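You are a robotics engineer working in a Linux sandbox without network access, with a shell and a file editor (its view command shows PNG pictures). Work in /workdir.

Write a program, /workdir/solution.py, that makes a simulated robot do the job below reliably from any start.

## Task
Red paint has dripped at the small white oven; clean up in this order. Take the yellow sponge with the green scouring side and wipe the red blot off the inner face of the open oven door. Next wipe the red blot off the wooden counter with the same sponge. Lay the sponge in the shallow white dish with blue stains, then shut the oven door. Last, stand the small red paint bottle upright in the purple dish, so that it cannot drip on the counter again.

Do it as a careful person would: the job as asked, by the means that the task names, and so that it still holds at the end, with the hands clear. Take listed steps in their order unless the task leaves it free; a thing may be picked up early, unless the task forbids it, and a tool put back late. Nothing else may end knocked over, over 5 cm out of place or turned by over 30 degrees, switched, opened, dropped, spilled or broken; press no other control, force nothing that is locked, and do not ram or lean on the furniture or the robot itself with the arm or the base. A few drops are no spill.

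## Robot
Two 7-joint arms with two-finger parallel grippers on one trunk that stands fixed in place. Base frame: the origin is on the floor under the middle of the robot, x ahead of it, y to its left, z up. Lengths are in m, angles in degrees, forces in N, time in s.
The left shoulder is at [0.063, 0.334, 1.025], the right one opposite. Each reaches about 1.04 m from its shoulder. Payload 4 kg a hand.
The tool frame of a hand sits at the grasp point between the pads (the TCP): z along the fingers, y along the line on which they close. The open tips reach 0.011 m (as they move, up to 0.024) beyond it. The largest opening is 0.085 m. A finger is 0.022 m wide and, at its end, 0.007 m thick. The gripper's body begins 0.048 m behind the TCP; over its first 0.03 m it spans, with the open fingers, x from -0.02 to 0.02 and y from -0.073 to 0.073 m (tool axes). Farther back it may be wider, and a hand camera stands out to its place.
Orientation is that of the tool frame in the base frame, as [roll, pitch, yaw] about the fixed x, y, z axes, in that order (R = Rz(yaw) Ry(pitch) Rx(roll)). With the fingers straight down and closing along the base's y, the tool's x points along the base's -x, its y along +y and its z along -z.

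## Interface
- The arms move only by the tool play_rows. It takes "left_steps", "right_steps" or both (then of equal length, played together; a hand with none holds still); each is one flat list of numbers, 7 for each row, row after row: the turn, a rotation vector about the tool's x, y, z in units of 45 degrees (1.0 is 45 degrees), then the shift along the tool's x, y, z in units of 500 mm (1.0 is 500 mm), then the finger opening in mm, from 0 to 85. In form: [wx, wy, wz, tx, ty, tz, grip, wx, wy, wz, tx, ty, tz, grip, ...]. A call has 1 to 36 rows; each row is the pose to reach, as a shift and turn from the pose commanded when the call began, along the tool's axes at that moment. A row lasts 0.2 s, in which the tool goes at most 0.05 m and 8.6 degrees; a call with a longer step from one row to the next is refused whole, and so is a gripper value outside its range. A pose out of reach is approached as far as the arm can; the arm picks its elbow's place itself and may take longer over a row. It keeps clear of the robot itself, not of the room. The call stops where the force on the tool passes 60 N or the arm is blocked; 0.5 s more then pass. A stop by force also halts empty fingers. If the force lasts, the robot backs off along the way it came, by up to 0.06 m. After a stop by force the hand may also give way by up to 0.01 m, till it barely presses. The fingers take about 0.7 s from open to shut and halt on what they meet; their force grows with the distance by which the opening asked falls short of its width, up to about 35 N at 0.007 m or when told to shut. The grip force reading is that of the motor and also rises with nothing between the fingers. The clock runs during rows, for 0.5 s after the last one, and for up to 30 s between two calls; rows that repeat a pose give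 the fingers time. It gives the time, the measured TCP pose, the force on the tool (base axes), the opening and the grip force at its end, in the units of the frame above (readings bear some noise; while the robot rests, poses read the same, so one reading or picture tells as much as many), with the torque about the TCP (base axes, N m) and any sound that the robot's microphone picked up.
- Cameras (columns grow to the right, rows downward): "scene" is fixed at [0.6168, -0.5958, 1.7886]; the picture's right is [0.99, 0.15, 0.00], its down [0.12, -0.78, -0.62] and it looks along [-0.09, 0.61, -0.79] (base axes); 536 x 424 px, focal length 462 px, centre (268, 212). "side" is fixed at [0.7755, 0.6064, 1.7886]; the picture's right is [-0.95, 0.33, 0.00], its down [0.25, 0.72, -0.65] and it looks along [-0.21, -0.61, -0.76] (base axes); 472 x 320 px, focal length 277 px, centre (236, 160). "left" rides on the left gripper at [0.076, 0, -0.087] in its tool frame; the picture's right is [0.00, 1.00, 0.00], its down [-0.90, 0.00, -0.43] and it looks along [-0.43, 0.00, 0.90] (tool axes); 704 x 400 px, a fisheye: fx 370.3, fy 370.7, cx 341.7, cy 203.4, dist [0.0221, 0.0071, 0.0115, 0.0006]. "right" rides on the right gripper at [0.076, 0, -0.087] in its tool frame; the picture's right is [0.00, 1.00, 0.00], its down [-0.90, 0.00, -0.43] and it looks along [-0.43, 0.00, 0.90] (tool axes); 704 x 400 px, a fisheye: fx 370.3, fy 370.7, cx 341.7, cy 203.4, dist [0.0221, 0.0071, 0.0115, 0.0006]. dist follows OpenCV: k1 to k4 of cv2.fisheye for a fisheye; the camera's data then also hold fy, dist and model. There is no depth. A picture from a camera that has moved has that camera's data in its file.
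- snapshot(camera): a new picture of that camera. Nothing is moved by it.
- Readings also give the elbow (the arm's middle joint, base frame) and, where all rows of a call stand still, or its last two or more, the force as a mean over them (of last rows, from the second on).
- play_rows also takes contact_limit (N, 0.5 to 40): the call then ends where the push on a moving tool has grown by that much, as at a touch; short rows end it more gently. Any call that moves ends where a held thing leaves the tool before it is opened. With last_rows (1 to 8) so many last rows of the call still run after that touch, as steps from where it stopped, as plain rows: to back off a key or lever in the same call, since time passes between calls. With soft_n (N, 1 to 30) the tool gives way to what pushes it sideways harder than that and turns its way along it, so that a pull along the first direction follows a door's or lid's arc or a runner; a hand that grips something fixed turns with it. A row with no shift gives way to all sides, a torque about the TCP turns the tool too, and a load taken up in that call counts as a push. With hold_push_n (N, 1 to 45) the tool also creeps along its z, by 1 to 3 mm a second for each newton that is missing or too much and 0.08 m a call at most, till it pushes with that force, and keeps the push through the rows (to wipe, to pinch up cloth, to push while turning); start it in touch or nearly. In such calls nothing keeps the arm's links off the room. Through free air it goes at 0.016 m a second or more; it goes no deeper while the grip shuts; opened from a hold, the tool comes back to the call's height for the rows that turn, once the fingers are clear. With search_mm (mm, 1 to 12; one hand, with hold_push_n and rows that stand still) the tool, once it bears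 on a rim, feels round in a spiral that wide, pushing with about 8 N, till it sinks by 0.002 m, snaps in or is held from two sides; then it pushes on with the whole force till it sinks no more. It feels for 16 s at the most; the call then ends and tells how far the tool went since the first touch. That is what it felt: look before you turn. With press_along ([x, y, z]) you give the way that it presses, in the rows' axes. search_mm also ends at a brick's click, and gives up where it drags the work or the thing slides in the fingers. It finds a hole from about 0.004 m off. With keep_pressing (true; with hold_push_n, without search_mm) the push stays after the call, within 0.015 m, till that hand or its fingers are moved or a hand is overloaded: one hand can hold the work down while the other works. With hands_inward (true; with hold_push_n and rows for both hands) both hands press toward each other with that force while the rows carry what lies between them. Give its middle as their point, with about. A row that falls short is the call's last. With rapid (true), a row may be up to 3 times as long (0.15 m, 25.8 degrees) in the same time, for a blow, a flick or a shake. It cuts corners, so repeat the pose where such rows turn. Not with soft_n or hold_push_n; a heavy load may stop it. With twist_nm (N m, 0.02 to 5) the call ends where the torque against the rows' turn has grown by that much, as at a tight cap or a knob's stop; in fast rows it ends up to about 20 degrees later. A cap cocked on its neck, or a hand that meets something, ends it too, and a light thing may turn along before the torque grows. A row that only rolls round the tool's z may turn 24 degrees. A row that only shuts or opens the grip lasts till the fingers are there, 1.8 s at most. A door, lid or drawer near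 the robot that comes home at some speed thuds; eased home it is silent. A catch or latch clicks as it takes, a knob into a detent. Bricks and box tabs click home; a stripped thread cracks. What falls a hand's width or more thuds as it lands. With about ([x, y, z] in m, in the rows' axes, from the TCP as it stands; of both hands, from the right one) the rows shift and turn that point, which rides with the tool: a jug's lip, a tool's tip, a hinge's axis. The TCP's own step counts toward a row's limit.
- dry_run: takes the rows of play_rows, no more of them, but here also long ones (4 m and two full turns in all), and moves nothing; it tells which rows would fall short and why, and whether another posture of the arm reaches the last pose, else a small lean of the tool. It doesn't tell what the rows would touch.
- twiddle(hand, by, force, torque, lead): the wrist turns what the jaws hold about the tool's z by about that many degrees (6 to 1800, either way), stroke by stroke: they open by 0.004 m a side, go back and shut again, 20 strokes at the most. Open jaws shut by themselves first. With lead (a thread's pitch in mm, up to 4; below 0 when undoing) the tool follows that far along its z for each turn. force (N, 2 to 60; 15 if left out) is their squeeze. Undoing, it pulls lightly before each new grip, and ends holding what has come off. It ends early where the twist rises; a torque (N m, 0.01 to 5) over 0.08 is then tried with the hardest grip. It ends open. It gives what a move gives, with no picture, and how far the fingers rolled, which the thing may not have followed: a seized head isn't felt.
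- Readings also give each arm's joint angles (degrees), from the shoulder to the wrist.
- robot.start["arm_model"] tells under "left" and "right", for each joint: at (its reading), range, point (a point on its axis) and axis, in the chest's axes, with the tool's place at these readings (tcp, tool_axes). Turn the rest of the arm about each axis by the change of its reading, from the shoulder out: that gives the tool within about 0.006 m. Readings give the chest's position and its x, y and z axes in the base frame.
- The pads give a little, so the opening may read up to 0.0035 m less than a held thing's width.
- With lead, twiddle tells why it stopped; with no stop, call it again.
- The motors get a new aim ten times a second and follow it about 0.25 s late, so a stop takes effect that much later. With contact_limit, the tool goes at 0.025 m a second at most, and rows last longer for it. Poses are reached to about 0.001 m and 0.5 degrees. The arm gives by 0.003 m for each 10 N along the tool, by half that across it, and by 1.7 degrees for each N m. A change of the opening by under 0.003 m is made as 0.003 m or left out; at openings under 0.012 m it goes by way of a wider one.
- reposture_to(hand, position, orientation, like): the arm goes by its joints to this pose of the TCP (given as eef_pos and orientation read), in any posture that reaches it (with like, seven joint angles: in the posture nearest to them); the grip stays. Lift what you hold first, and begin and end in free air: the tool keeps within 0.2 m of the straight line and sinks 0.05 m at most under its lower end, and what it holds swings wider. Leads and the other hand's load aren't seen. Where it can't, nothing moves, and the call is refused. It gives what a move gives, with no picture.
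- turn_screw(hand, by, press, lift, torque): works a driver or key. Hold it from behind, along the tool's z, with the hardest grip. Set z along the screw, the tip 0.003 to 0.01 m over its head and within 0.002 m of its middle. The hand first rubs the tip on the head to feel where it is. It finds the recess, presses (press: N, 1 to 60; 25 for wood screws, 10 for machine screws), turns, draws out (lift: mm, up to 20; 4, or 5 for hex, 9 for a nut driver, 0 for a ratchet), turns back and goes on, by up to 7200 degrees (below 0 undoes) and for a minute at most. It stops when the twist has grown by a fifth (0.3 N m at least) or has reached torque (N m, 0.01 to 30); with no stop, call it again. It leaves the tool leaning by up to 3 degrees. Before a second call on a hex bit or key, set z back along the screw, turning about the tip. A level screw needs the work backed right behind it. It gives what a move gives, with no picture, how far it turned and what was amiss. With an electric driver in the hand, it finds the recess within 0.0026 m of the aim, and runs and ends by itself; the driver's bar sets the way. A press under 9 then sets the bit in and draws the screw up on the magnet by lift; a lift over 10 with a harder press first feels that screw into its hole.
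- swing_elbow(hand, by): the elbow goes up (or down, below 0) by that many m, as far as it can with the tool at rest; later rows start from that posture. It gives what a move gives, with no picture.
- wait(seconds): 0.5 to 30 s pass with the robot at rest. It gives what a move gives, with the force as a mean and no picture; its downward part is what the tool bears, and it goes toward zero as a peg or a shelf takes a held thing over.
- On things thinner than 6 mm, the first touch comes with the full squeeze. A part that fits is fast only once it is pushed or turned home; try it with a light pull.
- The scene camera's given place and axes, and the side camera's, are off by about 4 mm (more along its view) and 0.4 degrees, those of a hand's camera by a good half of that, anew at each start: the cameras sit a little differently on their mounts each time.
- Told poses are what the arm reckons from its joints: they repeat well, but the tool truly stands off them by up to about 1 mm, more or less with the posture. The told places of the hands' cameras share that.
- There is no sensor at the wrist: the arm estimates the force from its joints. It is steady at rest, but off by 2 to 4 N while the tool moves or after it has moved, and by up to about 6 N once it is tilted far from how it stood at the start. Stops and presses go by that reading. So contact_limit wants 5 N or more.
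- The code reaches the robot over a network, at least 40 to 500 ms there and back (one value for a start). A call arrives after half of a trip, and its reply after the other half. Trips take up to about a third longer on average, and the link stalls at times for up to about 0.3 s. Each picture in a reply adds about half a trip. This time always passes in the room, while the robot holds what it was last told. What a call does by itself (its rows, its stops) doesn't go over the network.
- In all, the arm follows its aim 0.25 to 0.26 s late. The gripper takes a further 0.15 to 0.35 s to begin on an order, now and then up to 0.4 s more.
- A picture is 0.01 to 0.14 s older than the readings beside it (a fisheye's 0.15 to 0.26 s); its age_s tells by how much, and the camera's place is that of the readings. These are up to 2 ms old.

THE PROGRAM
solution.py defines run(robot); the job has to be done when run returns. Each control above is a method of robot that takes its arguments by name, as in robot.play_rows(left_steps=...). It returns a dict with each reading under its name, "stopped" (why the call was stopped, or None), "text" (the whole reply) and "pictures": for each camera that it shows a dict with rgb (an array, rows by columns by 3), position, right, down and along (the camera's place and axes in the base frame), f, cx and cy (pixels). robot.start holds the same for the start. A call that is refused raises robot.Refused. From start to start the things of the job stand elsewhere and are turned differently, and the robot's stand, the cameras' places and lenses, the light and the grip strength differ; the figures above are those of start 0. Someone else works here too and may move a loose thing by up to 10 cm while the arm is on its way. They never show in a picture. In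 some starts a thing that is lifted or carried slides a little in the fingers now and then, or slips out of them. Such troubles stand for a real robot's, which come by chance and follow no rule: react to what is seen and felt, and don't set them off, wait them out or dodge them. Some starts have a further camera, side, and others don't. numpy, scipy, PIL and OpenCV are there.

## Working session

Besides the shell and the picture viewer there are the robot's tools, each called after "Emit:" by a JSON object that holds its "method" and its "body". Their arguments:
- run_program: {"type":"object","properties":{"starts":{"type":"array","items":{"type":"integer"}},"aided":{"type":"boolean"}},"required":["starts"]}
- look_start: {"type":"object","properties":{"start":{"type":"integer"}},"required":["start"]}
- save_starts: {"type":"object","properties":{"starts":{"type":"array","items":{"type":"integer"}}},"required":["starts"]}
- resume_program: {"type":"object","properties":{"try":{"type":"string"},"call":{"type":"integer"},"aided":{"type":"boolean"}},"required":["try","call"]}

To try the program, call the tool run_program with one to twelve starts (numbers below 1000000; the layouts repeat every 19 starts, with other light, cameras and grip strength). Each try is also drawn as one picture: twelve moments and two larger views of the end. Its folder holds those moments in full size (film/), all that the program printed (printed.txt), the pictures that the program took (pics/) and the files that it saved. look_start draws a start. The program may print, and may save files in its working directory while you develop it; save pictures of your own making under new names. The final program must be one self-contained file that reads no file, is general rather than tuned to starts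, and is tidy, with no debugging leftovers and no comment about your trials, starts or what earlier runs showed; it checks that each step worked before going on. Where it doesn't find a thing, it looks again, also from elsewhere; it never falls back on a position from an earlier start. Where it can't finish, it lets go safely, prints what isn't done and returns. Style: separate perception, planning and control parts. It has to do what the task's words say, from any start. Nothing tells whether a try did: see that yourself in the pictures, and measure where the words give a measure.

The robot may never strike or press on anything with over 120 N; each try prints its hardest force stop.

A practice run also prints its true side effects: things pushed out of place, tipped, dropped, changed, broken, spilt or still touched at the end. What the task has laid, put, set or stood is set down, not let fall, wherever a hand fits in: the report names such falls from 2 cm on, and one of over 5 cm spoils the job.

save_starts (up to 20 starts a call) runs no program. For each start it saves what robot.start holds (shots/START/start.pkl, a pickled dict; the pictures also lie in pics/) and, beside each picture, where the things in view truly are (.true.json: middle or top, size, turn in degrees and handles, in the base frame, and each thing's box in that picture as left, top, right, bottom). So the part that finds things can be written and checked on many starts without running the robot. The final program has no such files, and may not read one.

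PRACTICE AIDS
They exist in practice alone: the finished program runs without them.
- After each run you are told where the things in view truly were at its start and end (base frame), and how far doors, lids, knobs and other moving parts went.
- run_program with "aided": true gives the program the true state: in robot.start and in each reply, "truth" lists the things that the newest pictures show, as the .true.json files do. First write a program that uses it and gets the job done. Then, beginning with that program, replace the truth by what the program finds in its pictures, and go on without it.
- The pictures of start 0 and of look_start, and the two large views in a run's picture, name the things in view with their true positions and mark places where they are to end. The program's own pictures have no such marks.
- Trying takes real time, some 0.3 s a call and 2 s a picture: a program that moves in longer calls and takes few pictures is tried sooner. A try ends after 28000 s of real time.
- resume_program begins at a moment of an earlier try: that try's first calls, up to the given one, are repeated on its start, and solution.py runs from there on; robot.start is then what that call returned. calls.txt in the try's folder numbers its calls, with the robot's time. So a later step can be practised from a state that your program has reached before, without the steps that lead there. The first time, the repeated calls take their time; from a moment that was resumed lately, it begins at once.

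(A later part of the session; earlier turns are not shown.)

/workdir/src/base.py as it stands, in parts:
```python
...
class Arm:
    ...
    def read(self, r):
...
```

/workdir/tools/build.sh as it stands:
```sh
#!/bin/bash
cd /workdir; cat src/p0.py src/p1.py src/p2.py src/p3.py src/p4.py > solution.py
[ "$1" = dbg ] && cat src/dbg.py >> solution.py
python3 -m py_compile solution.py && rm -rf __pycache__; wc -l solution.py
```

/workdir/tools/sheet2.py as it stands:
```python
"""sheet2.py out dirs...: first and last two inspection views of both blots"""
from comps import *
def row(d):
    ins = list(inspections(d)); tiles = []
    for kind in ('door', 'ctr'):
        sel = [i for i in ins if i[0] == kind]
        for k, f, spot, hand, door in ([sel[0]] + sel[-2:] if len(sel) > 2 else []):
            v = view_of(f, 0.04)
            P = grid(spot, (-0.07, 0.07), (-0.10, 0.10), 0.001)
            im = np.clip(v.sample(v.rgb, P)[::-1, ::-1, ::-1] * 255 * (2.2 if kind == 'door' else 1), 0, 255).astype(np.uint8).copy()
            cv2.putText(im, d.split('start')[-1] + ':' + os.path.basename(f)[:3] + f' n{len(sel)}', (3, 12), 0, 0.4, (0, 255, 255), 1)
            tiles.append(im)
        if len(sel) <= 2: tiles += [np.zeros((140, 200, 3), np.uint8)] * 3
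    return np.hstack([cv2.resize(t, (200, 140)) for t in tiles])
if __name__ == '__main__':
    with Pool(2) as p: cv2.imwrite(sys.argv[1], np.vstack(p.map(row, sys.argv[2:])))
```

```bash
cd /workdir/runs; awk '/EXP ok/{f=1} f' 038_start124/log.txt | grep -v refit | sed 's/ cpu.*//; s/ q \[[^]]*\]//' | cut -c1-230; grep "MOVED bead" 038_start124/log.txt
```

```text
#52 t111.7 EXP ok [{'centre': [0.681, 0.161, 0.953], 'tilt': 0}]
#53 t114.6    l play 4  [0.6243, 0.1608, 1.0904] F [1.0, 0.4, 0.2] gap 0.0605 0.0
#54 t114.6 find_bottle Bottle([0.684, 0.16, 0.904] yaw 0 up [0.0, 0.0, 1.0])
#54 t114.6 plan_bottle_grasp Grasp(Pose([0.679, 0.161, 0.973] h-10 l30) slide 0.000 clear 0.048)
#55 t117.2    l play 5  [0.6427, 0.1663, 1.0378] F [-0.6, 0.0, 0.0] gap 0.0605 0.1
#56 t117.2 find_bottle Bottle([0.683, 0.16, 0.904] yaw 0 up [0.0, 0.0, 1.0])
#57 t119.3    l play 3  [0.6586, 0.1642, 1.0064] F [-0.7, -1.6, -0.8] gap 0.0605 0.1
#58 t122.0    l play 10 {'contact_limit': 10} [0.6787, 0.1605, 0.9726] F [-1.4, -0.1, -2.0] gap 0.0605 0.0
#59 t124.1    l play 4  [0.6786, 0.1605, 0.9729] F [-1.5, -0.1, -1.8] gap 0.0332 26.7
#60 t125.6    l play 4  [0.6788, 0.1603, 0.9928] F [-0.7, -0.4, -0.6] gap 0.0332 27.9
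#61 t125.6 HELD bottle true-believed(tool mm) [-2.0, -0.0, -1.0] {'centre': [0.681, 0.16, 0.973], 'tilt': 0}
#61 t125.6 plan_setting Pose([0.633, 0.272, 0.968] h60 l30)
#62 t129.6    l play 15  [0.6325, 0.2716, 0.9877] F [0.7, -0.7, -0.6] gap 0.0332 27.3
#62 t129.6 EXP tip 5 clear 0.013575199991464615
#63 t131.5    l play 5  [0.665, 0.2753, 0.9717] F [1.2, -0.7, -0.2] gap 0.0332 27.7
#64 t133.8    l play 4  [0.6652, 0.275, 0.9718] F [1.3, -0.9, 1.1] gap 0.0851 0.1
#65 t134.9    l play 7  [0.6673, 0.2675, 0.9897] F [2.0, 1.1, 0.7] gap 0.0851 0.1 left hand out of reach, approached as far as the arm can: row 2 (row 2: joint 6 at its end (1 is at the shoulder); short by 0.013 m and 0.0 degrees)
#66 t135.8    l play 6  [0.6672, 0.2661, 0.9932] F [1.3, -0.1, 0.8] gap 0.0851 0.0 left hand out of reach, approached as far as the arm can: row 1 (row 1: joint 6 at its end (1 is at the shoulder); short by 0.013 m and 0.0 degrees
#67 t135.8 MOVED separated paint bottle [0.681, 0.16, 0.973] {'centre': [0.681, 0.301, 0.918], 'tilt': 90}
#67 t135.8 MOVED bead sorting dish [0.678, 0.161, 0.918] {'centre': [0.63, 0.199, 0.918], 'tilt': 0}
#67 t135.8 EXP failed the left arm did not get where it should [{'centre': [0.681, 0.301, 0.918], 'tilt': 90}]
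#68 t136.9    l play 12  [0.6651, 0.2666, 1.0024] F [1.2, -1.2, 0.7] gap 0.0851 0.1 left hand out of reach, approached as far as the arm can: row 1 (row 1: joint 6 at its end (1 is at the shoulder); short by 0.011 m and 0.0 degree
#69 t139.9    l play 10  [0.5409, 0.342, 1.2294] F [-0.3, 0.4, -0.5] gap 0.0851 0.1
#70 t143.1    r play 12  [0.5397, -0.179, 1.2297] F [0.3, 0.9, -0.5] gap 0.0851 0.1
#67 t135.8 MOVED bead sorting dish [0.678, 0.161, 0.918] {'centre': [0.63, 0.199, 0.918], 'tilt': 0}
```

```bash
cd /workdir; tools/build.sh; cp solution.py old/solution_039.py; grep -c "truth\|pickle\|_log\|EXP" solution.py; python3 - <<'EOF'
import ast, re
src = open("solution.py").read(); tree = ast.parse(src)
names = [n.name for n in ast.walk(tree) if isinstance(n, (ast.FunctionDef, ast.ClassDef))]
names += [t.id for n in ast.walk(tree) if isinstance(n, ast.Assign) for x in n.targets for t in ast.walk(x) if isinstance(t, ast.Name) and t.id.isupper()]
print("unused:", [n for n in set(names) if len(re.findall(r"\b%s\b" % n, src)) < 2 and not n.startswith("__")])
EOF
```

```text
1551 solution.py
0
unused: []
```

Emit:
{"method": "run_program", "body": {"starts": [143,144,145,146,147,148,149,150,151,152]}}

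```text
start 143: the program ran to its end; ended at 208 s after 96 calls; force stops 0; side effects: none; picture: runs/039_start143/film.png
truly, at the start (base frame, m): sponge middle [0.61, -0.132, 0.916]; mixing dish middle [0.77, -0.1, 0.91], turned 0.0 degrees; clay oven door middle [0.667, -0.361, 0.938], turned to 82.7 degrees (shut 0.0, open 88.0); separated paint bottle middle [0.75, 0.331, 0.949], turned -177.0 degrees; bead sorting dish middle [0.678, 0.161, 0.918], turned -36.0 degrees
truly, at the end (base frame, m): sponge middle [0.768, -0.101, 0.924]; mixing dish middle [0.768, -0.1, 0.91], turned 0.0 degrees; clay oven door middle [0.787, -0.361, 1.043], turned to -0.0 degrees (shut 0.0, open 88.0); separated paint bottle middle [0.677, 0.163, 0.953], turned -177.0 degrees; bead sorting dish middle [0.678, 0.161, 0.918], turned -36.0 degrees; sealed bead barrel middle [0.61, 0.36, 0.95], turned 0.0 degrees; lump of clay middle [0.579, 0.478, 0.914]; lump of clay middle [0.672, 0.477, 0.916]; bead tumbler start key middle [0.85, 0.22, 1.012], slid to -0.0 (shut 0.0, open 0.003); bead tumbler front roller middle [0.846, 0.33, 0.94], turned to 0.0 degrees (shut 0.0, open 360.0); clay star middle [0.924, -0.374, 1.169], turned 40.0 degrees; separated paint bottle middle [0.6, 0.67, 0.949], turned -90.0 degrees
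truly, parts that move: clay oven door turns from 0 (shut) to 88 (open) degrees: 82.7 at the start, -0 to 82.7 on the way, -0 at the end; bead tumbler start key slides from 0 (shut) to 3 (open) mm: -0 at the start, -0 to -0 on the way, -0 at the end; bead tumbler front roller turns from 0 (shut) to 360 (open) degrees: 0 at the start, 0 to 0 on the way, 0 at the end; clay oven temperature dial turns from 0 (shut) to 270 (open) degrees: 0 at the start, 0 to 0 on the way, 0 at the end; clay oven timer dial turns from 0 (shut) to 270 (open) degrees: -0 at the start, -0 to -0 on the way, -0 at the end; clay scale tare button slides from 0 (shut) to 2 (open) mm: -0 at the start, -0 to -0 on the way, -0 at the end; bead tumbler rear roller turns from 0 (shut) to 360 (open) degrees: 0 at the start, 0 to 0 on the way, 0 at the end; paint shaker start key slides from 0 (shut) to 3 (open) mm: -0 at the start, -0 to -0 on the way, -0 at the end
Done: look over the counter.
Done: wipe the oven door.
Done: wipe the counter.
Done: lay the sponge in the white dish.
Done: shut the oven door.
Done: stand the paint bottle in the purple dish.

start 144: the program ran to its end; ended at 290 s after 125 calls; force stops 0; side effects: none; picture: runs/039_start144/film.png
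truly, at the start (base frame, m): sponge middle [0.61, -0.115, 0.916]; mixing dish middle [0.77, -0.05, 0.91], turned 0.0 degrees; clay oven door middle [0.667, -0.311, 0.938], turned to 82.7 degrees (shut 0.0, open 88.0); separated paint bottle middle [0.54, 0.248, 0.949], turned 126.0 degrees; bead sorting dish middle [0.701, 0.193, 0.918], turned -28.0 degrees
truly, at the end (base frame, m): sponge middle [0.769, -0.048, 0.924]; mixing dish middle [0.769, -0.05, 0.91], turned 0.0 degrees; clay oven door middle [0.787, -0.311, 1.043], turned to -0.0 degrees (shut 0.0, open 88.0); separated paint bottle middle [0.7, 0.193, 0.953], turned 126.0 degrees; bead sorting dish middle [0.701, 0.193, 0.918], turned -28.0 degrees; sealed bead barrel middle [0.61, 0.41, 0.95], turned 0.0 degrees; lump of clay middle [0.579, 0.528, 0.914]; bead tumbler start key middle [0.85, 0.27, 1.012], slid to -0.0 (shut 0.0, open 0.003); lump of clay middle [0.672, 0.527, 0.916]; clay star middle [0.924, -0.324, 1.169], turned 40.0 degrees; bead tumbler front roller middle [0.846, 0.38, 0.94], turned to 0.0 degrees (shut 0.0, open 360.0); clay star middle [0.925, -0.373, 1.169], turned 0.0 degrees; clay oven temperature dial middle [0.773, -0.532, 1.092], turned to -0.0 degrees (shut 0.0, open 270.0); bead tumbler middle [0.88, 0.343, 0.955], turned -90.0 degrees; baking tile middle [0.95, -0.35, 1.163], turned 0.0 degrees
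truly, parts that move: clay oven door turns from 0 (shut) to 88 (open) degrees: 82.7 at the start, -0 to 82.7 on the way, -0 at the end; bead tumbler start key slides from 0 (shut) to 3 (open) mm: -0 at the start, -0 to -0 on the way, -0 at the end; bead tumbler front roller turns from 0 (shut) to 360 (open) degrees: 0 at the start, 0 to 0 on the way, 0 at the end; clay oven temperature dial turns from 0 (shut) to 270 (open) degrees: -0 at the start, -0 to -0 on the way, -0 at the end; clay oven timer dial turns from 0 (shut) to 270 (open) degrees: -0 at the start, -0 to -0 on the way, -0 at the end; clay scale tare button slides from 0 (shut) to 2 (open) mm: -0 at the start, -0 to -0 on the way, -0 at the end; bead tumbler rear roller turns from 0 (shut) to 360 (open) degrees: 0 at the start, 0 to 0 on the way, 0 at the end
Done: look over the counter.
Done: wipe the oven door.
Done: wipe the counter.
Done: lay the sponge in the white dish.
Done: shut the oven door.
Done: stand the paint bottle in the purple dish.

start 145: the program ran to its end; ended at 222 s after 88 calls; force stops 0; side effects: none; picture: runs/039_start145/film.png
truly, at the start (base frame, m): sponge middle [0.587, -0.091, 0.916]; mixing dish middle [0.82, -0.05, 0.91], turned 0.0 degrees; clay oven door middle [0.717, -0.311, 0.938], turned to 82.7 degrees (shut 0.0, open 88.0); separated paint bottle middle [0.65, 0.121, 0.949], turned -146.0 degrees; bead sorting dish middle [0.743, 0.235, 0.918], turned -176.0 degrees
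truly, at the end (base frame, m): sponge middle [0.816, -0.051, 0.923]; mixing dish middle [0.817, -0.051, 0.91], turned 0.0 degrees; clay oven door middle [0.837, -0.311, 1.043], turned to -0.0 degrees (shut 0.0, open 88.0); separated paint bottle middle [0.745, 0.233, 0.953], turned -146.0 degrees; bead sorting dish middle [0.743, 0.235, 0.918], turned -176.0 degrees; sealed bead barrel middle [0.66, 0.41, 0.95], turned 0.0 degrees; lump of clay middle [0.629, 0.528, 0.914]; lump of clay middle [0.722, 0.527, 0.916]; bead tumbler start key middle [0.9, 0.27, 1.012], slid to -0.0 (shut 0.0, open 0.003)
truly, parts that move: clay oven door turns from 0 (shut) to 88 (open) degrees: 82.7 at the start, -0 to 82.7 on the way, -0 at the end; bead tumbler start key slides from 0 (shut) to 3 (open) mm: -0 at the start, -0 to -0 on the way, -0 at the end; clay oven temperature dial turns from 0 (shut) to 270 (open) degrees: -0 at the start, -0 to -0 on the way, -0 at the end; clay oven timer dial turns from 0 (shut) to 270 (open) degrees: -0 at the start, -0 to -0 on the way, -0 at the end; gift bows drawer slides from 0 (shut) to 350 (open) mm: 0 at the start, 0 to 0 on the way, 0 at the end; clay scale tare button slides from 0 (shut) to 2 (open) mm: -0 at the start, -0 to -0 on the way, -0 at the end; bead tumbler front roller turns from 0 (shut) to 360 (open) degrees: 0 at the start, 0 to 0 on the way, 0 at the end; bead tumbler rear roller turns from 0 (shut) to 360 (open) degrees: 0 at the start, 0 to 0 on the way, 0 at the end
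Done: look over the counter.
Done: wipe the oven door.
Done: wipe the counter.
Done: lay the sponge in the white dish.
Done: shut the oven door.
Done: stand the paint bottle in the purple dish.

start 146: the program ran to its end; ended at 280 s after 111 calls; force stops 0; side effects: none; picture: runs/039_start146/film.png
truly, at the start (base frame, m): sponge middle [0.602, -0.1, 0.916]; mixing dish middle [0.785, 0.114, 0.91], turned -89.0 degrees; clay oven door middle [0.717, -0.311, 0.938], turned to 82.7 degrees (shut 0.0, open 88.0); separated paint bottle middle [0.648, 0.154, 0.949], turned -110.0 degrees; bead sorting dish middle [0.773, 0.276, 0.918], turned -168.0 degrees
truly, at the end (base frame, m): sponge middle [0.787, 0.118, 0.924]; mixing dish middle [0.786, 0.115, 0.91], turned -89.0 degrees; clay oven door middle [0.837, -0.311, 1.043], turned to -0.0 degrees (shut 0.0, open 88.0); separated paint bottle middle [0.771, 0.277, 0.953], turned -111.0 degrees; bead sorting dish middle [0.773, 0.276, 0.918], turned -168.0 degrees; sealed bead barrel middle [0.66, 0.41, 0.95], turned 0.0 degrees; lump of clay middle [0.629, 0.528, 0.914]; lump of clay middle [0.722, 0.527, 0.916]; bead tumbler start key middle [0.9, 0.27, 1.012], slid to -0.0 (shut 0.0, open 0.003)
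truly, parts that move: clay oven door turns from 0 (shut) to 88 (open) degrees: 82.7 at the start, -0 to 82.7 on the way, -0 at the end; bead tumbler start key slides from 0 (shut) to 3 (open) mm: -0 at the start, -0 to -0 on the way, -0 at the end; clay oven temperature dial turns from 0 (shut) to 270 (open) degrees: -0 at the start, -0 to -0 on the way, -0 at the end; clay oven timer dial turns from 0 (shut) to 270 (open) degrees: -0 at the start, -0 to -0 on the way, -0 at the end; gift bows drawer slides from 0 (shut) to 350 (open) mm: 0 at the start, 0 to 0 on the way, 0 at the end; clay scale tare button slides from 0 (shut) to 2 (open) mm: -0 at the start, -0 to -0 on the way, -0 at the end; bead tumbler front roller turns from 0 (shut) to 360 (open) degrees: 0 at the start, 0 to 0 on the way, 0 at the end; bead tumbler rear roller turns from 0 (shut) to 360 (open) degrees: 0 at the start, 0 to 0 on the way, 0 at the end
Done: look over the counter.
Done: wipe the oven door.
Done: wipe the counter.
Done: lay the sponge in the white dish.
Done: shut the oven door.
Done: stand the paint bottle in the purple dish.

start 147: the program ran to its end; ended at 277 s after 106 calls; force stops 0; side effects: none; picture: runs/039_start147/film.png
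truly, at the start (base frame, m): sponge middle [0.548, -0.101, 0.916]; mixing dish middle [0.77, -0.05, 0.91], turned 0.0 degrees; clay oven door middle [0.667, -0.311, 0.938], turned to 82.7 degrees (shut 0.0, open 88.0); separated paint bottle middle [0.567, 0.268, 0.949], turned -156.0 degrees; bead sorting dish middle [0.69, 0.247, 0.918], turned -114.0 degrees
truly, at the end (base frame, m): sponge middle [0.771, -0.047, 0.924]; mixing dish middle [0.77, -0.05, 0.91], turned 0.0 degrees; clay oven door middle [0.787, -0.311, 1.043], turned to -0.0 degrees (shut 0.0, open 88.0); separated paint bottle middle [0.691, 0.246, 0.953], turned -156.0 degrees; bead sorting dish middle [0.69, 0.247, 0.918], turned -114.0 degrees; sealed bead barrel middle [0.61, 0.41, 0.95], turned 0.0 degrees; lump of clay middle [0.579, 0.528, 0.914]; bead tumbler start key middle [0.85, 0.27, 1.012], slid to -0.0 (shut 0.0, open 0.003); lump of clay middle [0.672, 0.527, 0.916]; clay star middle [0.924, -0.324, 1.169], turned 40.0 degrees; bead tumbler front roller middle [0.846, 0.38, 0.94], turned to 0.0 degrees (shut 0.0, open 360.0); clay star middle [0.925, -0.373, 1.169], turned 0.0 degrees; clay oven temperature dial middle [0.773, -0.532, 1.092], turned to 0.0 degrees (shut 0.0, open 270.0); bead tumbler middle [0.88, 0.343, 0.955], turned -90.0 degrees; baking tile middle [0.95, -0.35, 1.163], turned 0.0 degrees
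truly, parts that move: clay oven door turns from 0 (shut) to 88 (open) degrees: 82.7 at the start, -0 to 82.7 on the way, -0 at the end; bead tumbler start key slides from 0 (shut) to 3 (open) mm: -0 at the start, -0 to -0 on the way, -0 at the end; bead tumbler front roller turns from 0 (shut) to 360 (open) degrees: 0 at the start, 0 to 0 on the way, 0 at the end; clay oven temperature dial turns from 0 (shut) to 270 (open) degrees: 0 at the start, 0 to 0 on the way, 0 at the end; clay oven timer dial turns from 0 (shut) to 270 (open) degrees: -0 at the start, -0 to -0 on the way, -0 at the end; clay scale tare button slides from 0 (shut) to 2 (open) mm: -0 at the start, -0 to -0 on the way, -0 at the end; gift bows drawer slides from 0 (shut) to 350 (open) mm: 0 at the start, 0 to 0 on the way, 0 at the end; bead tumbler rear roller turns from 0 (shut) to 360 (open) degrees: 0 at the start, 0 to 0 on the way, 0 at the end
Done: look over the counter.
Done: wipe the oven door.
Done: wipe the counter.
Done: lay the sponge in the white dish.
Done: shut the oven door.
Done: stand the paint bottle in the purple dish.

start 148: the program ran to its end; ended at 253 s after 103 calls; force stops 0; side effects: none; picture: runs/039_start148/film.png
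truly, at the start (base frame, m): sponge middle [0.558, -0.022, 0.916]; mixing dish middle [0.759, -0.02, 0.91], turned 88.0 degrees; clay oven door middle [0.667, -0.261, 0.938], turned to 82.7 degrees (shut 0.0, open 88.0); separated paint bottle middle [0.603, 0.282, 0.949], turned -58.0 degrees; bead sorting dish middle [0.73, 0.29, 0.918], turned 0.0 degrees
truly, at the end (base frame, m): sponge middle [0.761, -0.018, 0.923]; mixing dish middle [0.76, -0.02, 0.91], turned 88.0 degrees; clay oven door middle [0.787, -0.261, 1.043], turned to -0.0 degrees (shut 0.0, open 88.0); separated paint bottle middle [0.73, 0.29, 0.953], turned -58.0 degrees; bead sorting dish middle [0.73, 0.29, 0.918], turned 0.0 degrees; sealed bead barrel middle [0.61, 0.46, 0.95], turned 0.0 degrees; bead tumbler start key middle [0.85, 0.32, 1.012], slid to -0.0 (shut 0.0, open 0.003); lump of clay middle [0.579, 0.578, 0.914]; clay star middle [0.924, -0.274, 1.169], turned 40.0 degrees; clay oven temperature dial middle [0.773, -0.482, 1.092], turned to -0.0 degrees (shut 0.0, open 270.0); lump of clay middle [0.672, 0.577, 0.916]; clay star middle [0.925, -0.323, 1.169], turned 0.0 degrees; bead tumbler front roller middle [0.846, 0.43, 0.94], turned to 0.0 degrees (shut 0.0, open 360.0); baking tile middle [0.95, -0.3, 1.163], turned 0.0 degrees; bead tumbler middle [0.88, 0.393, 0.955], turned -90.0 degrees; clay oven timer dial middle [0.773, -0.482, 0.994], turned to -0.0 degrees (shut 0.0, open 270.0)
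truly, parts that move: clay oven door turns from 0 (shut) to 88 (open) degrees: 82.7 at the start, -0 to 82.7 on the way, -0 at the end; bead tumbler start key slides from 0 (shut) to 3 (open) mm: -0 at the start, -0 to -0 on the way, -0 at the end; bead tumbler front roller turns from 0 (shut) to 360 (open) degrees: 0 at the start, 0 to 0 on the way, 0 at the end; clay oven temperature dial turns from 0 (shut) to 270 (open) degrees: -0 at the start, -0 to -0 on the way, -0 at the end; clay oven timer dial turns from 0 (shut) to 270 (open) degrees: -0 at the start, -0 to -0 on the way, -0 at the end; clay scale tare button slides from 0 (shut) to 2 (open) mm: -0 at the start, -0 to -0 on the way, -0 at the end; gift bows drawer slides from 0 (shut) to 350 (open) mm: 0 at the start, 0 to 0 on the way, 0 at the end; bead tumbler rear roller turns from 0 (shut) to 360 (open) degrees: 0 at the start, 0 to 0 on the way, 0 at the end
Done: look over the counter.
Done: wipe the oven door.
Done: wipe the counter.
Done: lay the sponge in the white dish.
Done: shut the oven door.
Done: stand the paint bottle in the purple dish.

start 149: the program ran to its end; ended at 222 s after 95 calls; force stops 0; side effects: none; picture: runs/039_start149/film.png
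truly, at the start (base frame, m): sponge middle [0.607, -0.175, 0.916]; mixing dish middle [0.82, -0.1, 0.91], turned 0.0 degrees; clay oven door middle [0.717, -0.361, 0.938], turned to 82.7 degrees (shut 0.0, open 88.0); separated paint bottle middle [0.709, 0.26, 0.949], turned 59.0 degrees; bead sorting dish middle [0.804, 0.086, 0.918], turned 177.0 degrees
truly, at the end (base frame, m): sponge middle [0.822, -0.1, 0.924]; mixing dish middle [0.82, -0.1, 0.91], turned 0.0 degrees; clay oven door middle [0.837, -0.361, 1.043], turned to -0.0 degrees (shut 0.0, open 88.0); separated paint bottle middle [0.802, 0.092, 0.953], turned 31.0 degrees; bead sorting dish middle [0.804, 0.086, 0.918], turned 177.0 degrees; sealed bead barrel middle [0.66, 0.36, 0.95], turned 0.0 degrees; lump of clay middle [0.629, 0.478, 0.914]; lump of clay middle [0.722, 0.477, 0.916]; bead tumbler start key middle [0.9, 0.22, 1.012], slid to -0.0 (shut 0.0, open 0.003); separated paint bottle middle [0.65, 0.67, 0.949], turned -90.0 degrees
truly, parts that move: clay oven door turns from 0 (shut) to 88 (open) degrees: 82.7 at the start, -0 to 82.7 on the way, -0 at the end; bead tumbler start key slides from 0 (shut) to 3 (open) mm: -0 at the start, -0 to -0 on the way, -0 at the end; clay oven temperature dial turns from 0 (shut) to 270 (open) degrees: 0 at the start, 0 to 0 on the way, 0 at the end; clay oven timer dial turns from 0 (shut) to 270 (open) degrees: -0 at the start, -0 to -0 on the way, -0 at the end; gift bows drawer slides from 0 (shut) to 350 (open) mm: 0 at the start, 0 to 0 on the way, 0 at the end; clay scale tare button slides from 0 (shut) to 2 (open) mm: -0 at the start, -0 to -0 on the way, -0 at the end; bead tumbler front roller turns from 0 (shut) to 360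 (open) degrees: 0 at the start, 0 to 0 on the way, 0 at the end; bead tumbler rear roller turns from 0 (shut) to 360 (open) degrees: 0 at the start, 0 to 0 on the way, 0 at the end
Done: look over the counter.
Done: wipe the oven door.
Done: wipe the counter.
Done: lay the sponge in the white dish.
Done: shut the oven door.
Done: stand the paint bottle in the purple dish.

start 150: the program ran to its end; ended at 256 s after 106 calls; force stops 0; side effects: none; picture: runs/039_start150/film.png
truly, at the start (base frame, m): sponge middle [0.568, -0.044, 0.916]; mixing dish middle [0.77, 0.0, 0.91], turned 0.0 degrees; clay oven door middle [0.667, -0.261, 0.938], turned to 82.7 degrees (shut 0.0, open 88.0); separated paint bottle middle [0.711, 0.473, 0.949], turned -7.0 degrees; bead sorting dish middle [0.686, 0.246, 0.918], turned 94.0 degrees
truly, at the end (base frame, m): sponge middle [0.774, 0.004, 0.925]; mixing dish middle [0.77, 0.0, 0.91], turned 0.0 degrees; clay oven door middle [0.787, -0.261, 1.043], turned to -0.0 degrees (shut 0.0, open 88.0); separated paint bottle middle [0.687, 0.245, 0.953], turned -7.0 degrees; bead sorting dish middle [0.686, 0.246, 0.918], turned 94.0 degrees; sealed bead barrel middle [0.61, 0.46, 0.95], turned 0.0 degrees; bead tumbler start key middle [0.85, 0.32, 1.012], slid to -0.0 (shut 0.0, open 0.003); lump of clay middle [0.579, 0.578, 0.914]; clay star middle [0.924, -0.274, 1.169], turned 40.0 degrees; clay oven temperature dial middle [0.773, -0.482, 1.092], turned to 0.0 degrees (shut 0.0, open 270.0); lump of clay middle [0.672, 0.577, 0.916]; clay star middle [0.925, -0.323, 1.169], turned 0.0 degrees; bead tumbler front roller middle [0.846, 0.43, 0.94], turned to 0.0 degrees (shut 0.0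, open 360.0); baking tile middle [0.95, -0.3, 1.163], turned 0.0 degrees; bead tumbler middle [0.88, 0.393, 0.955], turned -90.0 degrees; clay oven timer dial middle [0.773, -0.482, 0.994], turned to -0.0 degrees (shut 0.0, open 270.0)
truly, parts that move: clay oven door turns from 0 (shut) to 88 (open) degrees: 82.7 at the start, -0 to 82.7 on the way, -0 at the end; bead tumbler start key slides from 0 (shut) to 3 (open) mm: -0 at the start, -0 to -0 on the way, -0 at the end; bead tumbler front roller turns from 0 (shut) to 360 (open) degrees: 0 at the start, 0 to 0 on the way, 0 at the end; clay oven temperature dial turns from 0 (shut) to 270 (open) degrees: 0 at the start, 0 to 0 on the way, 0 at the end; clay oven timer dial turns from 0 (shut) to 270 (open) degrees: -0 at the start, -0 to -0 on the way, -0 at the end; clay scale tare button slides from 0 (shut) to 2 (open) mm: -0 at the start, -0 to -0 on the way, -0 at the end; gift bows drawer slides from 0 (shut) to 350 (open) mm: 0 at the start, 0 to 0 on the way, 0 at the end; bead tumbler rear roller turns from 0 (shut) to 360 (open) degrees: 0 at the start, 0 to 0 on the way, 0 at the end
Done: look over the counter.
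Done: wipe the oven door.
Done: wipe the counter.
Done: lay the sponge in the white dish.
Done: shut the oven door.
Done: stand the paint bottle in the purple dish.

start 151: the program ran to its end; ended at 244 s after 99 calls; force stops 0; side effects: none; picture: runs/039_start151/film.png
truly, at the start (base frame, m): sponge middle [0.564, -0.109, 0.916]; mixing dish middle [0.748, 0.003, 0.91], turned 169.0 degrees; clay oven door middle [0.667, -0.311, 0.938], turned to 82.7 degrees (shut 0.0, open 88.0); separated paint bottle middle [0.577, 0.306, 0.949], turned 95.0 degrees; bead sorting dish middle [0.703, 0.262, 0.918], turned -119.0 degrees
truly, at the end (base frame, m): sponge middle [0.752, 0.005, 0.923]; mixing dish middle [0.751, 0.004, 0.91], turned 168.0 degrees; clay oven door middle [0.787, -0.311, 1.043], turned to -0.0 degrees (shut 0.0, open 88.0); separated paint bottle middle [0.705, 0.263, 0.953], turned 95.0 degrees; bead sorting dish middle [0.703, 0.262, 0.918], turned -119.0 degrees; sealed bead barrel middle [0.61, 0.41, 0.95], turned 0.0 degrees; lump of clay middle [0.579, 0.528, 0.914]; bead tumbler start key middle [0.85, 0.27, 1.012], slid to -0.0 (shut 0.0, open 0.003); lump of clay middle [0.672, 0.527, 0.916]; clay star middle [0.924, -0.324, 1.169], turned 40.0 degrees; bead tumbler front roller middle [0.846, 0.38, 0.94], turned to 0.0 degrees (shut 0.0, open 360.0); clay star middle [0.925, -0.373, 1.169], turned 0.0 degrees; bead tumbler middle [0.88, 0.343, 0.955], turned -90.0 degrees; clay oven temperature dial middle [0.773, -0.532, 1.092], turned to 0.0 degrees (shut 0.0, open 270.0); baking tile middle [0.95, -0.35, 1.163], turned 0.0 degrees
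truly, parts that move: clay oven door turns from 0 (shut) to 88 (open) degrees: 82.7 at the start, -0 to 82.7 on the way, -0 at the end; bead tumbler start key slides from 0 (shut) to 3 (open) mm: -0 at the start, -0 to -0 on the way, -0 at the end; bead tumbler front roller turns from 0 (shut) to 360 (open) degrees: 0 at the start, 0 to 0 on the way, 0 at the end; clay oven temperature dial turns from 0 (shut) to 270 (open) degrees: 0 at the start, 0 to 0 on the way, 0 at the end; clay oven timer dial turns from 0 (shut) to 270 (open) degrees: -0 at the start, -0 to -0 on the way, -0 at the end; clay scale tare button slides from 0 (shut) to 2 (open) mm: -0 at the start, -0 to -0 on the way, -0 at the end; gift bows drawer slides from 0 (shut) to 350 (open) mm: 0 at the start, 0 to 0 on the way, 0 at the end; bead tumbler rear roller turns from 0 (shut) to 360 (open) degrees: 0 at the start, 0 to 0 on the way, 0 at the end
Done: look over the counter.
Done: wipe the oven door.
Done: wipe the counter.
Done: lay the sponge in the white dish.
Done: shut the oven door.
Done: stand the paint bottle in the purple dish.

start 152: the program ran to its end; ended at 247 s after 107 calls; force stops 0; side effects: none; picture: runs/039_start152/film.png
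truly, at the start (base frame, m): sponge middle [0.606, -0.131, 0.916]; mixing dish middle [0.77, -0.05, 0.91], turned 0.0 degrees; clay oven door middle [0.667, -0.311, 0.938], turned to 82.7 degrees (shut 0.0, open 88.0); separated paint bottle middle [0.746, 0.166, 0.949], turned 158.0 degrees; bead sorting dish middle [0.697, 0.279, 0.918], turned -10.0 degrees
truly, at the end (base frame, m): sponge middle [0.773, -0.05, 0.924]; mixing dish middle [0.771, -0.05, 0.91], turned 0.0 degrees; clay oven door middle [0.787, -0.311, 1.043], turned to -0.0 degrees (shut 0.0, open 88.0); separated paint bottle middle [0.698, 0.281, 0.953], turned 157.0 degrees; bead sorting dish middle [0.697, 0.279, 0.918], turned -10.0 degrees; sealed bead barrel middle [0.61, 0.41, 0.95], turned 0.0 degrees; lump of clay middle [0.579, 0.528, 0.914]; bead tumbler start key middle [0.85, 0.27, 1.012], slid to -0.0 (shut 0.0, open 0.003); lump of clay middle [0.672, 0.527, 0.916]; clay star middle [0.924, -0.324, 1.169], turned 40.0 degrees; bead tumbler front roller middle [0.846, 0.38, 0.94], turned to 0.0 degrees (shut 0.0, open 360.0); clay star middle [0.925, -0.373, 1.169], turned 0.0 degrees; clay oven temperature dial middle [0.773, -0.532, 1.092], turned to 0.0 degrees (shut 0.0, open 270.0); bead tumbler middle [0.88, 0.343, 0.955], turned -90.0 degrees; baking tile middle [0.95, -0.35, 1.163], turned 0.0 degrees
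truly, parts that move: clay oven door turns from 0 (shut) to 88 (open) degrees: 82.7 at the start, -0 to 82.7 on the way, -0 at the end; bead tumbler start key slides from 0 (shut) to 3 (open) mm: -0 at the start, -0 to -0 on the way, -0 at the end; bead tumbler front roller turns from 0 (shut) to 360 (open) degrees: 0 at the start, 0 to 0 on the way, 0 at the end; clay oven temperature dial turns from 0 (shut) to 270 (open) degrees: 0 at the start, 0 to 0 on the way, 0 at the end; clay oven timer dial turns from 0 (shut) to 270 (open) degrees: -0 at the start, -0 to -0 on the way, -0 at the end; clay scale tare button slides from 0 (shut) to 2 (open) mm: -0 at the start, -0 to -0 on the way, -0 at the end; bead tumbler rear roller turns from 0 (shut) to 360 (open) degrees: 0 at the start, 0 to 0 on the way, 0 at the end; paint shaker start key slides from 0 (shut) to 3 (open) mm: -0 at the start, -0 to -0 on the way, -0 at the end
Done: look over the counter.
Done: wipe the oven door.
Done: wipe the counter.
Done: lay the sponge in the white dish.
Done: shut the oven door.
Done: stand the paint bottle in the purple dish.
```

```bash
cd /workdir; cmp solution.py runs/039_start152/solution.py && echo "solution.py is the file that ran"; cd tools; python3 sheet2.py ../view/f1.png ../runs/039_start14[3-7]; python3 sheet2.py ../view/f2.png ../runs/039_start14[89] ../runs/039_start15[0-2]; ls -l ../view/f[12].png; grep -L "speck\|Starting over\|Stopped" ../runs/039_start*/printed.txt | wc -l
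```

```text
solution.py is the file that ran
-rw-r--r-- 1 agent agent 915314 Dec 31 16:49 ../view/f1.png
-rw-r--r-- 1 agent agent 952269 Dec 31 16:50 ../view/f2.png
10
```

View /workdir/view/f1.png

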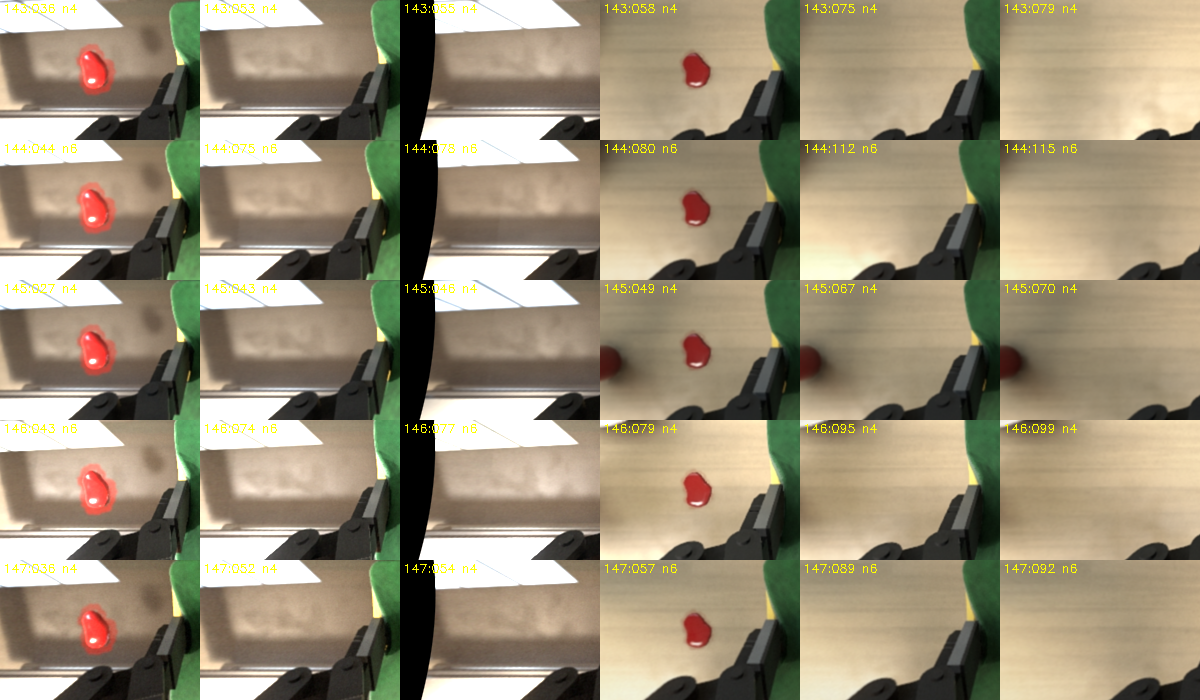

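View /workdir/view/f2.png

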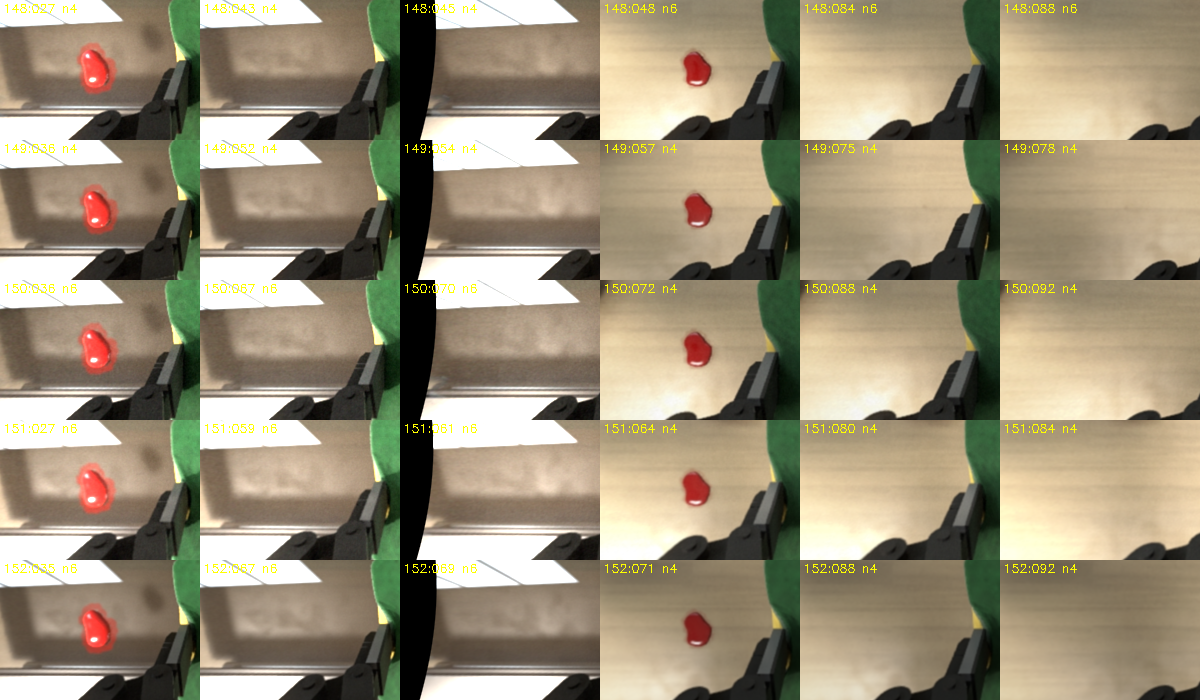

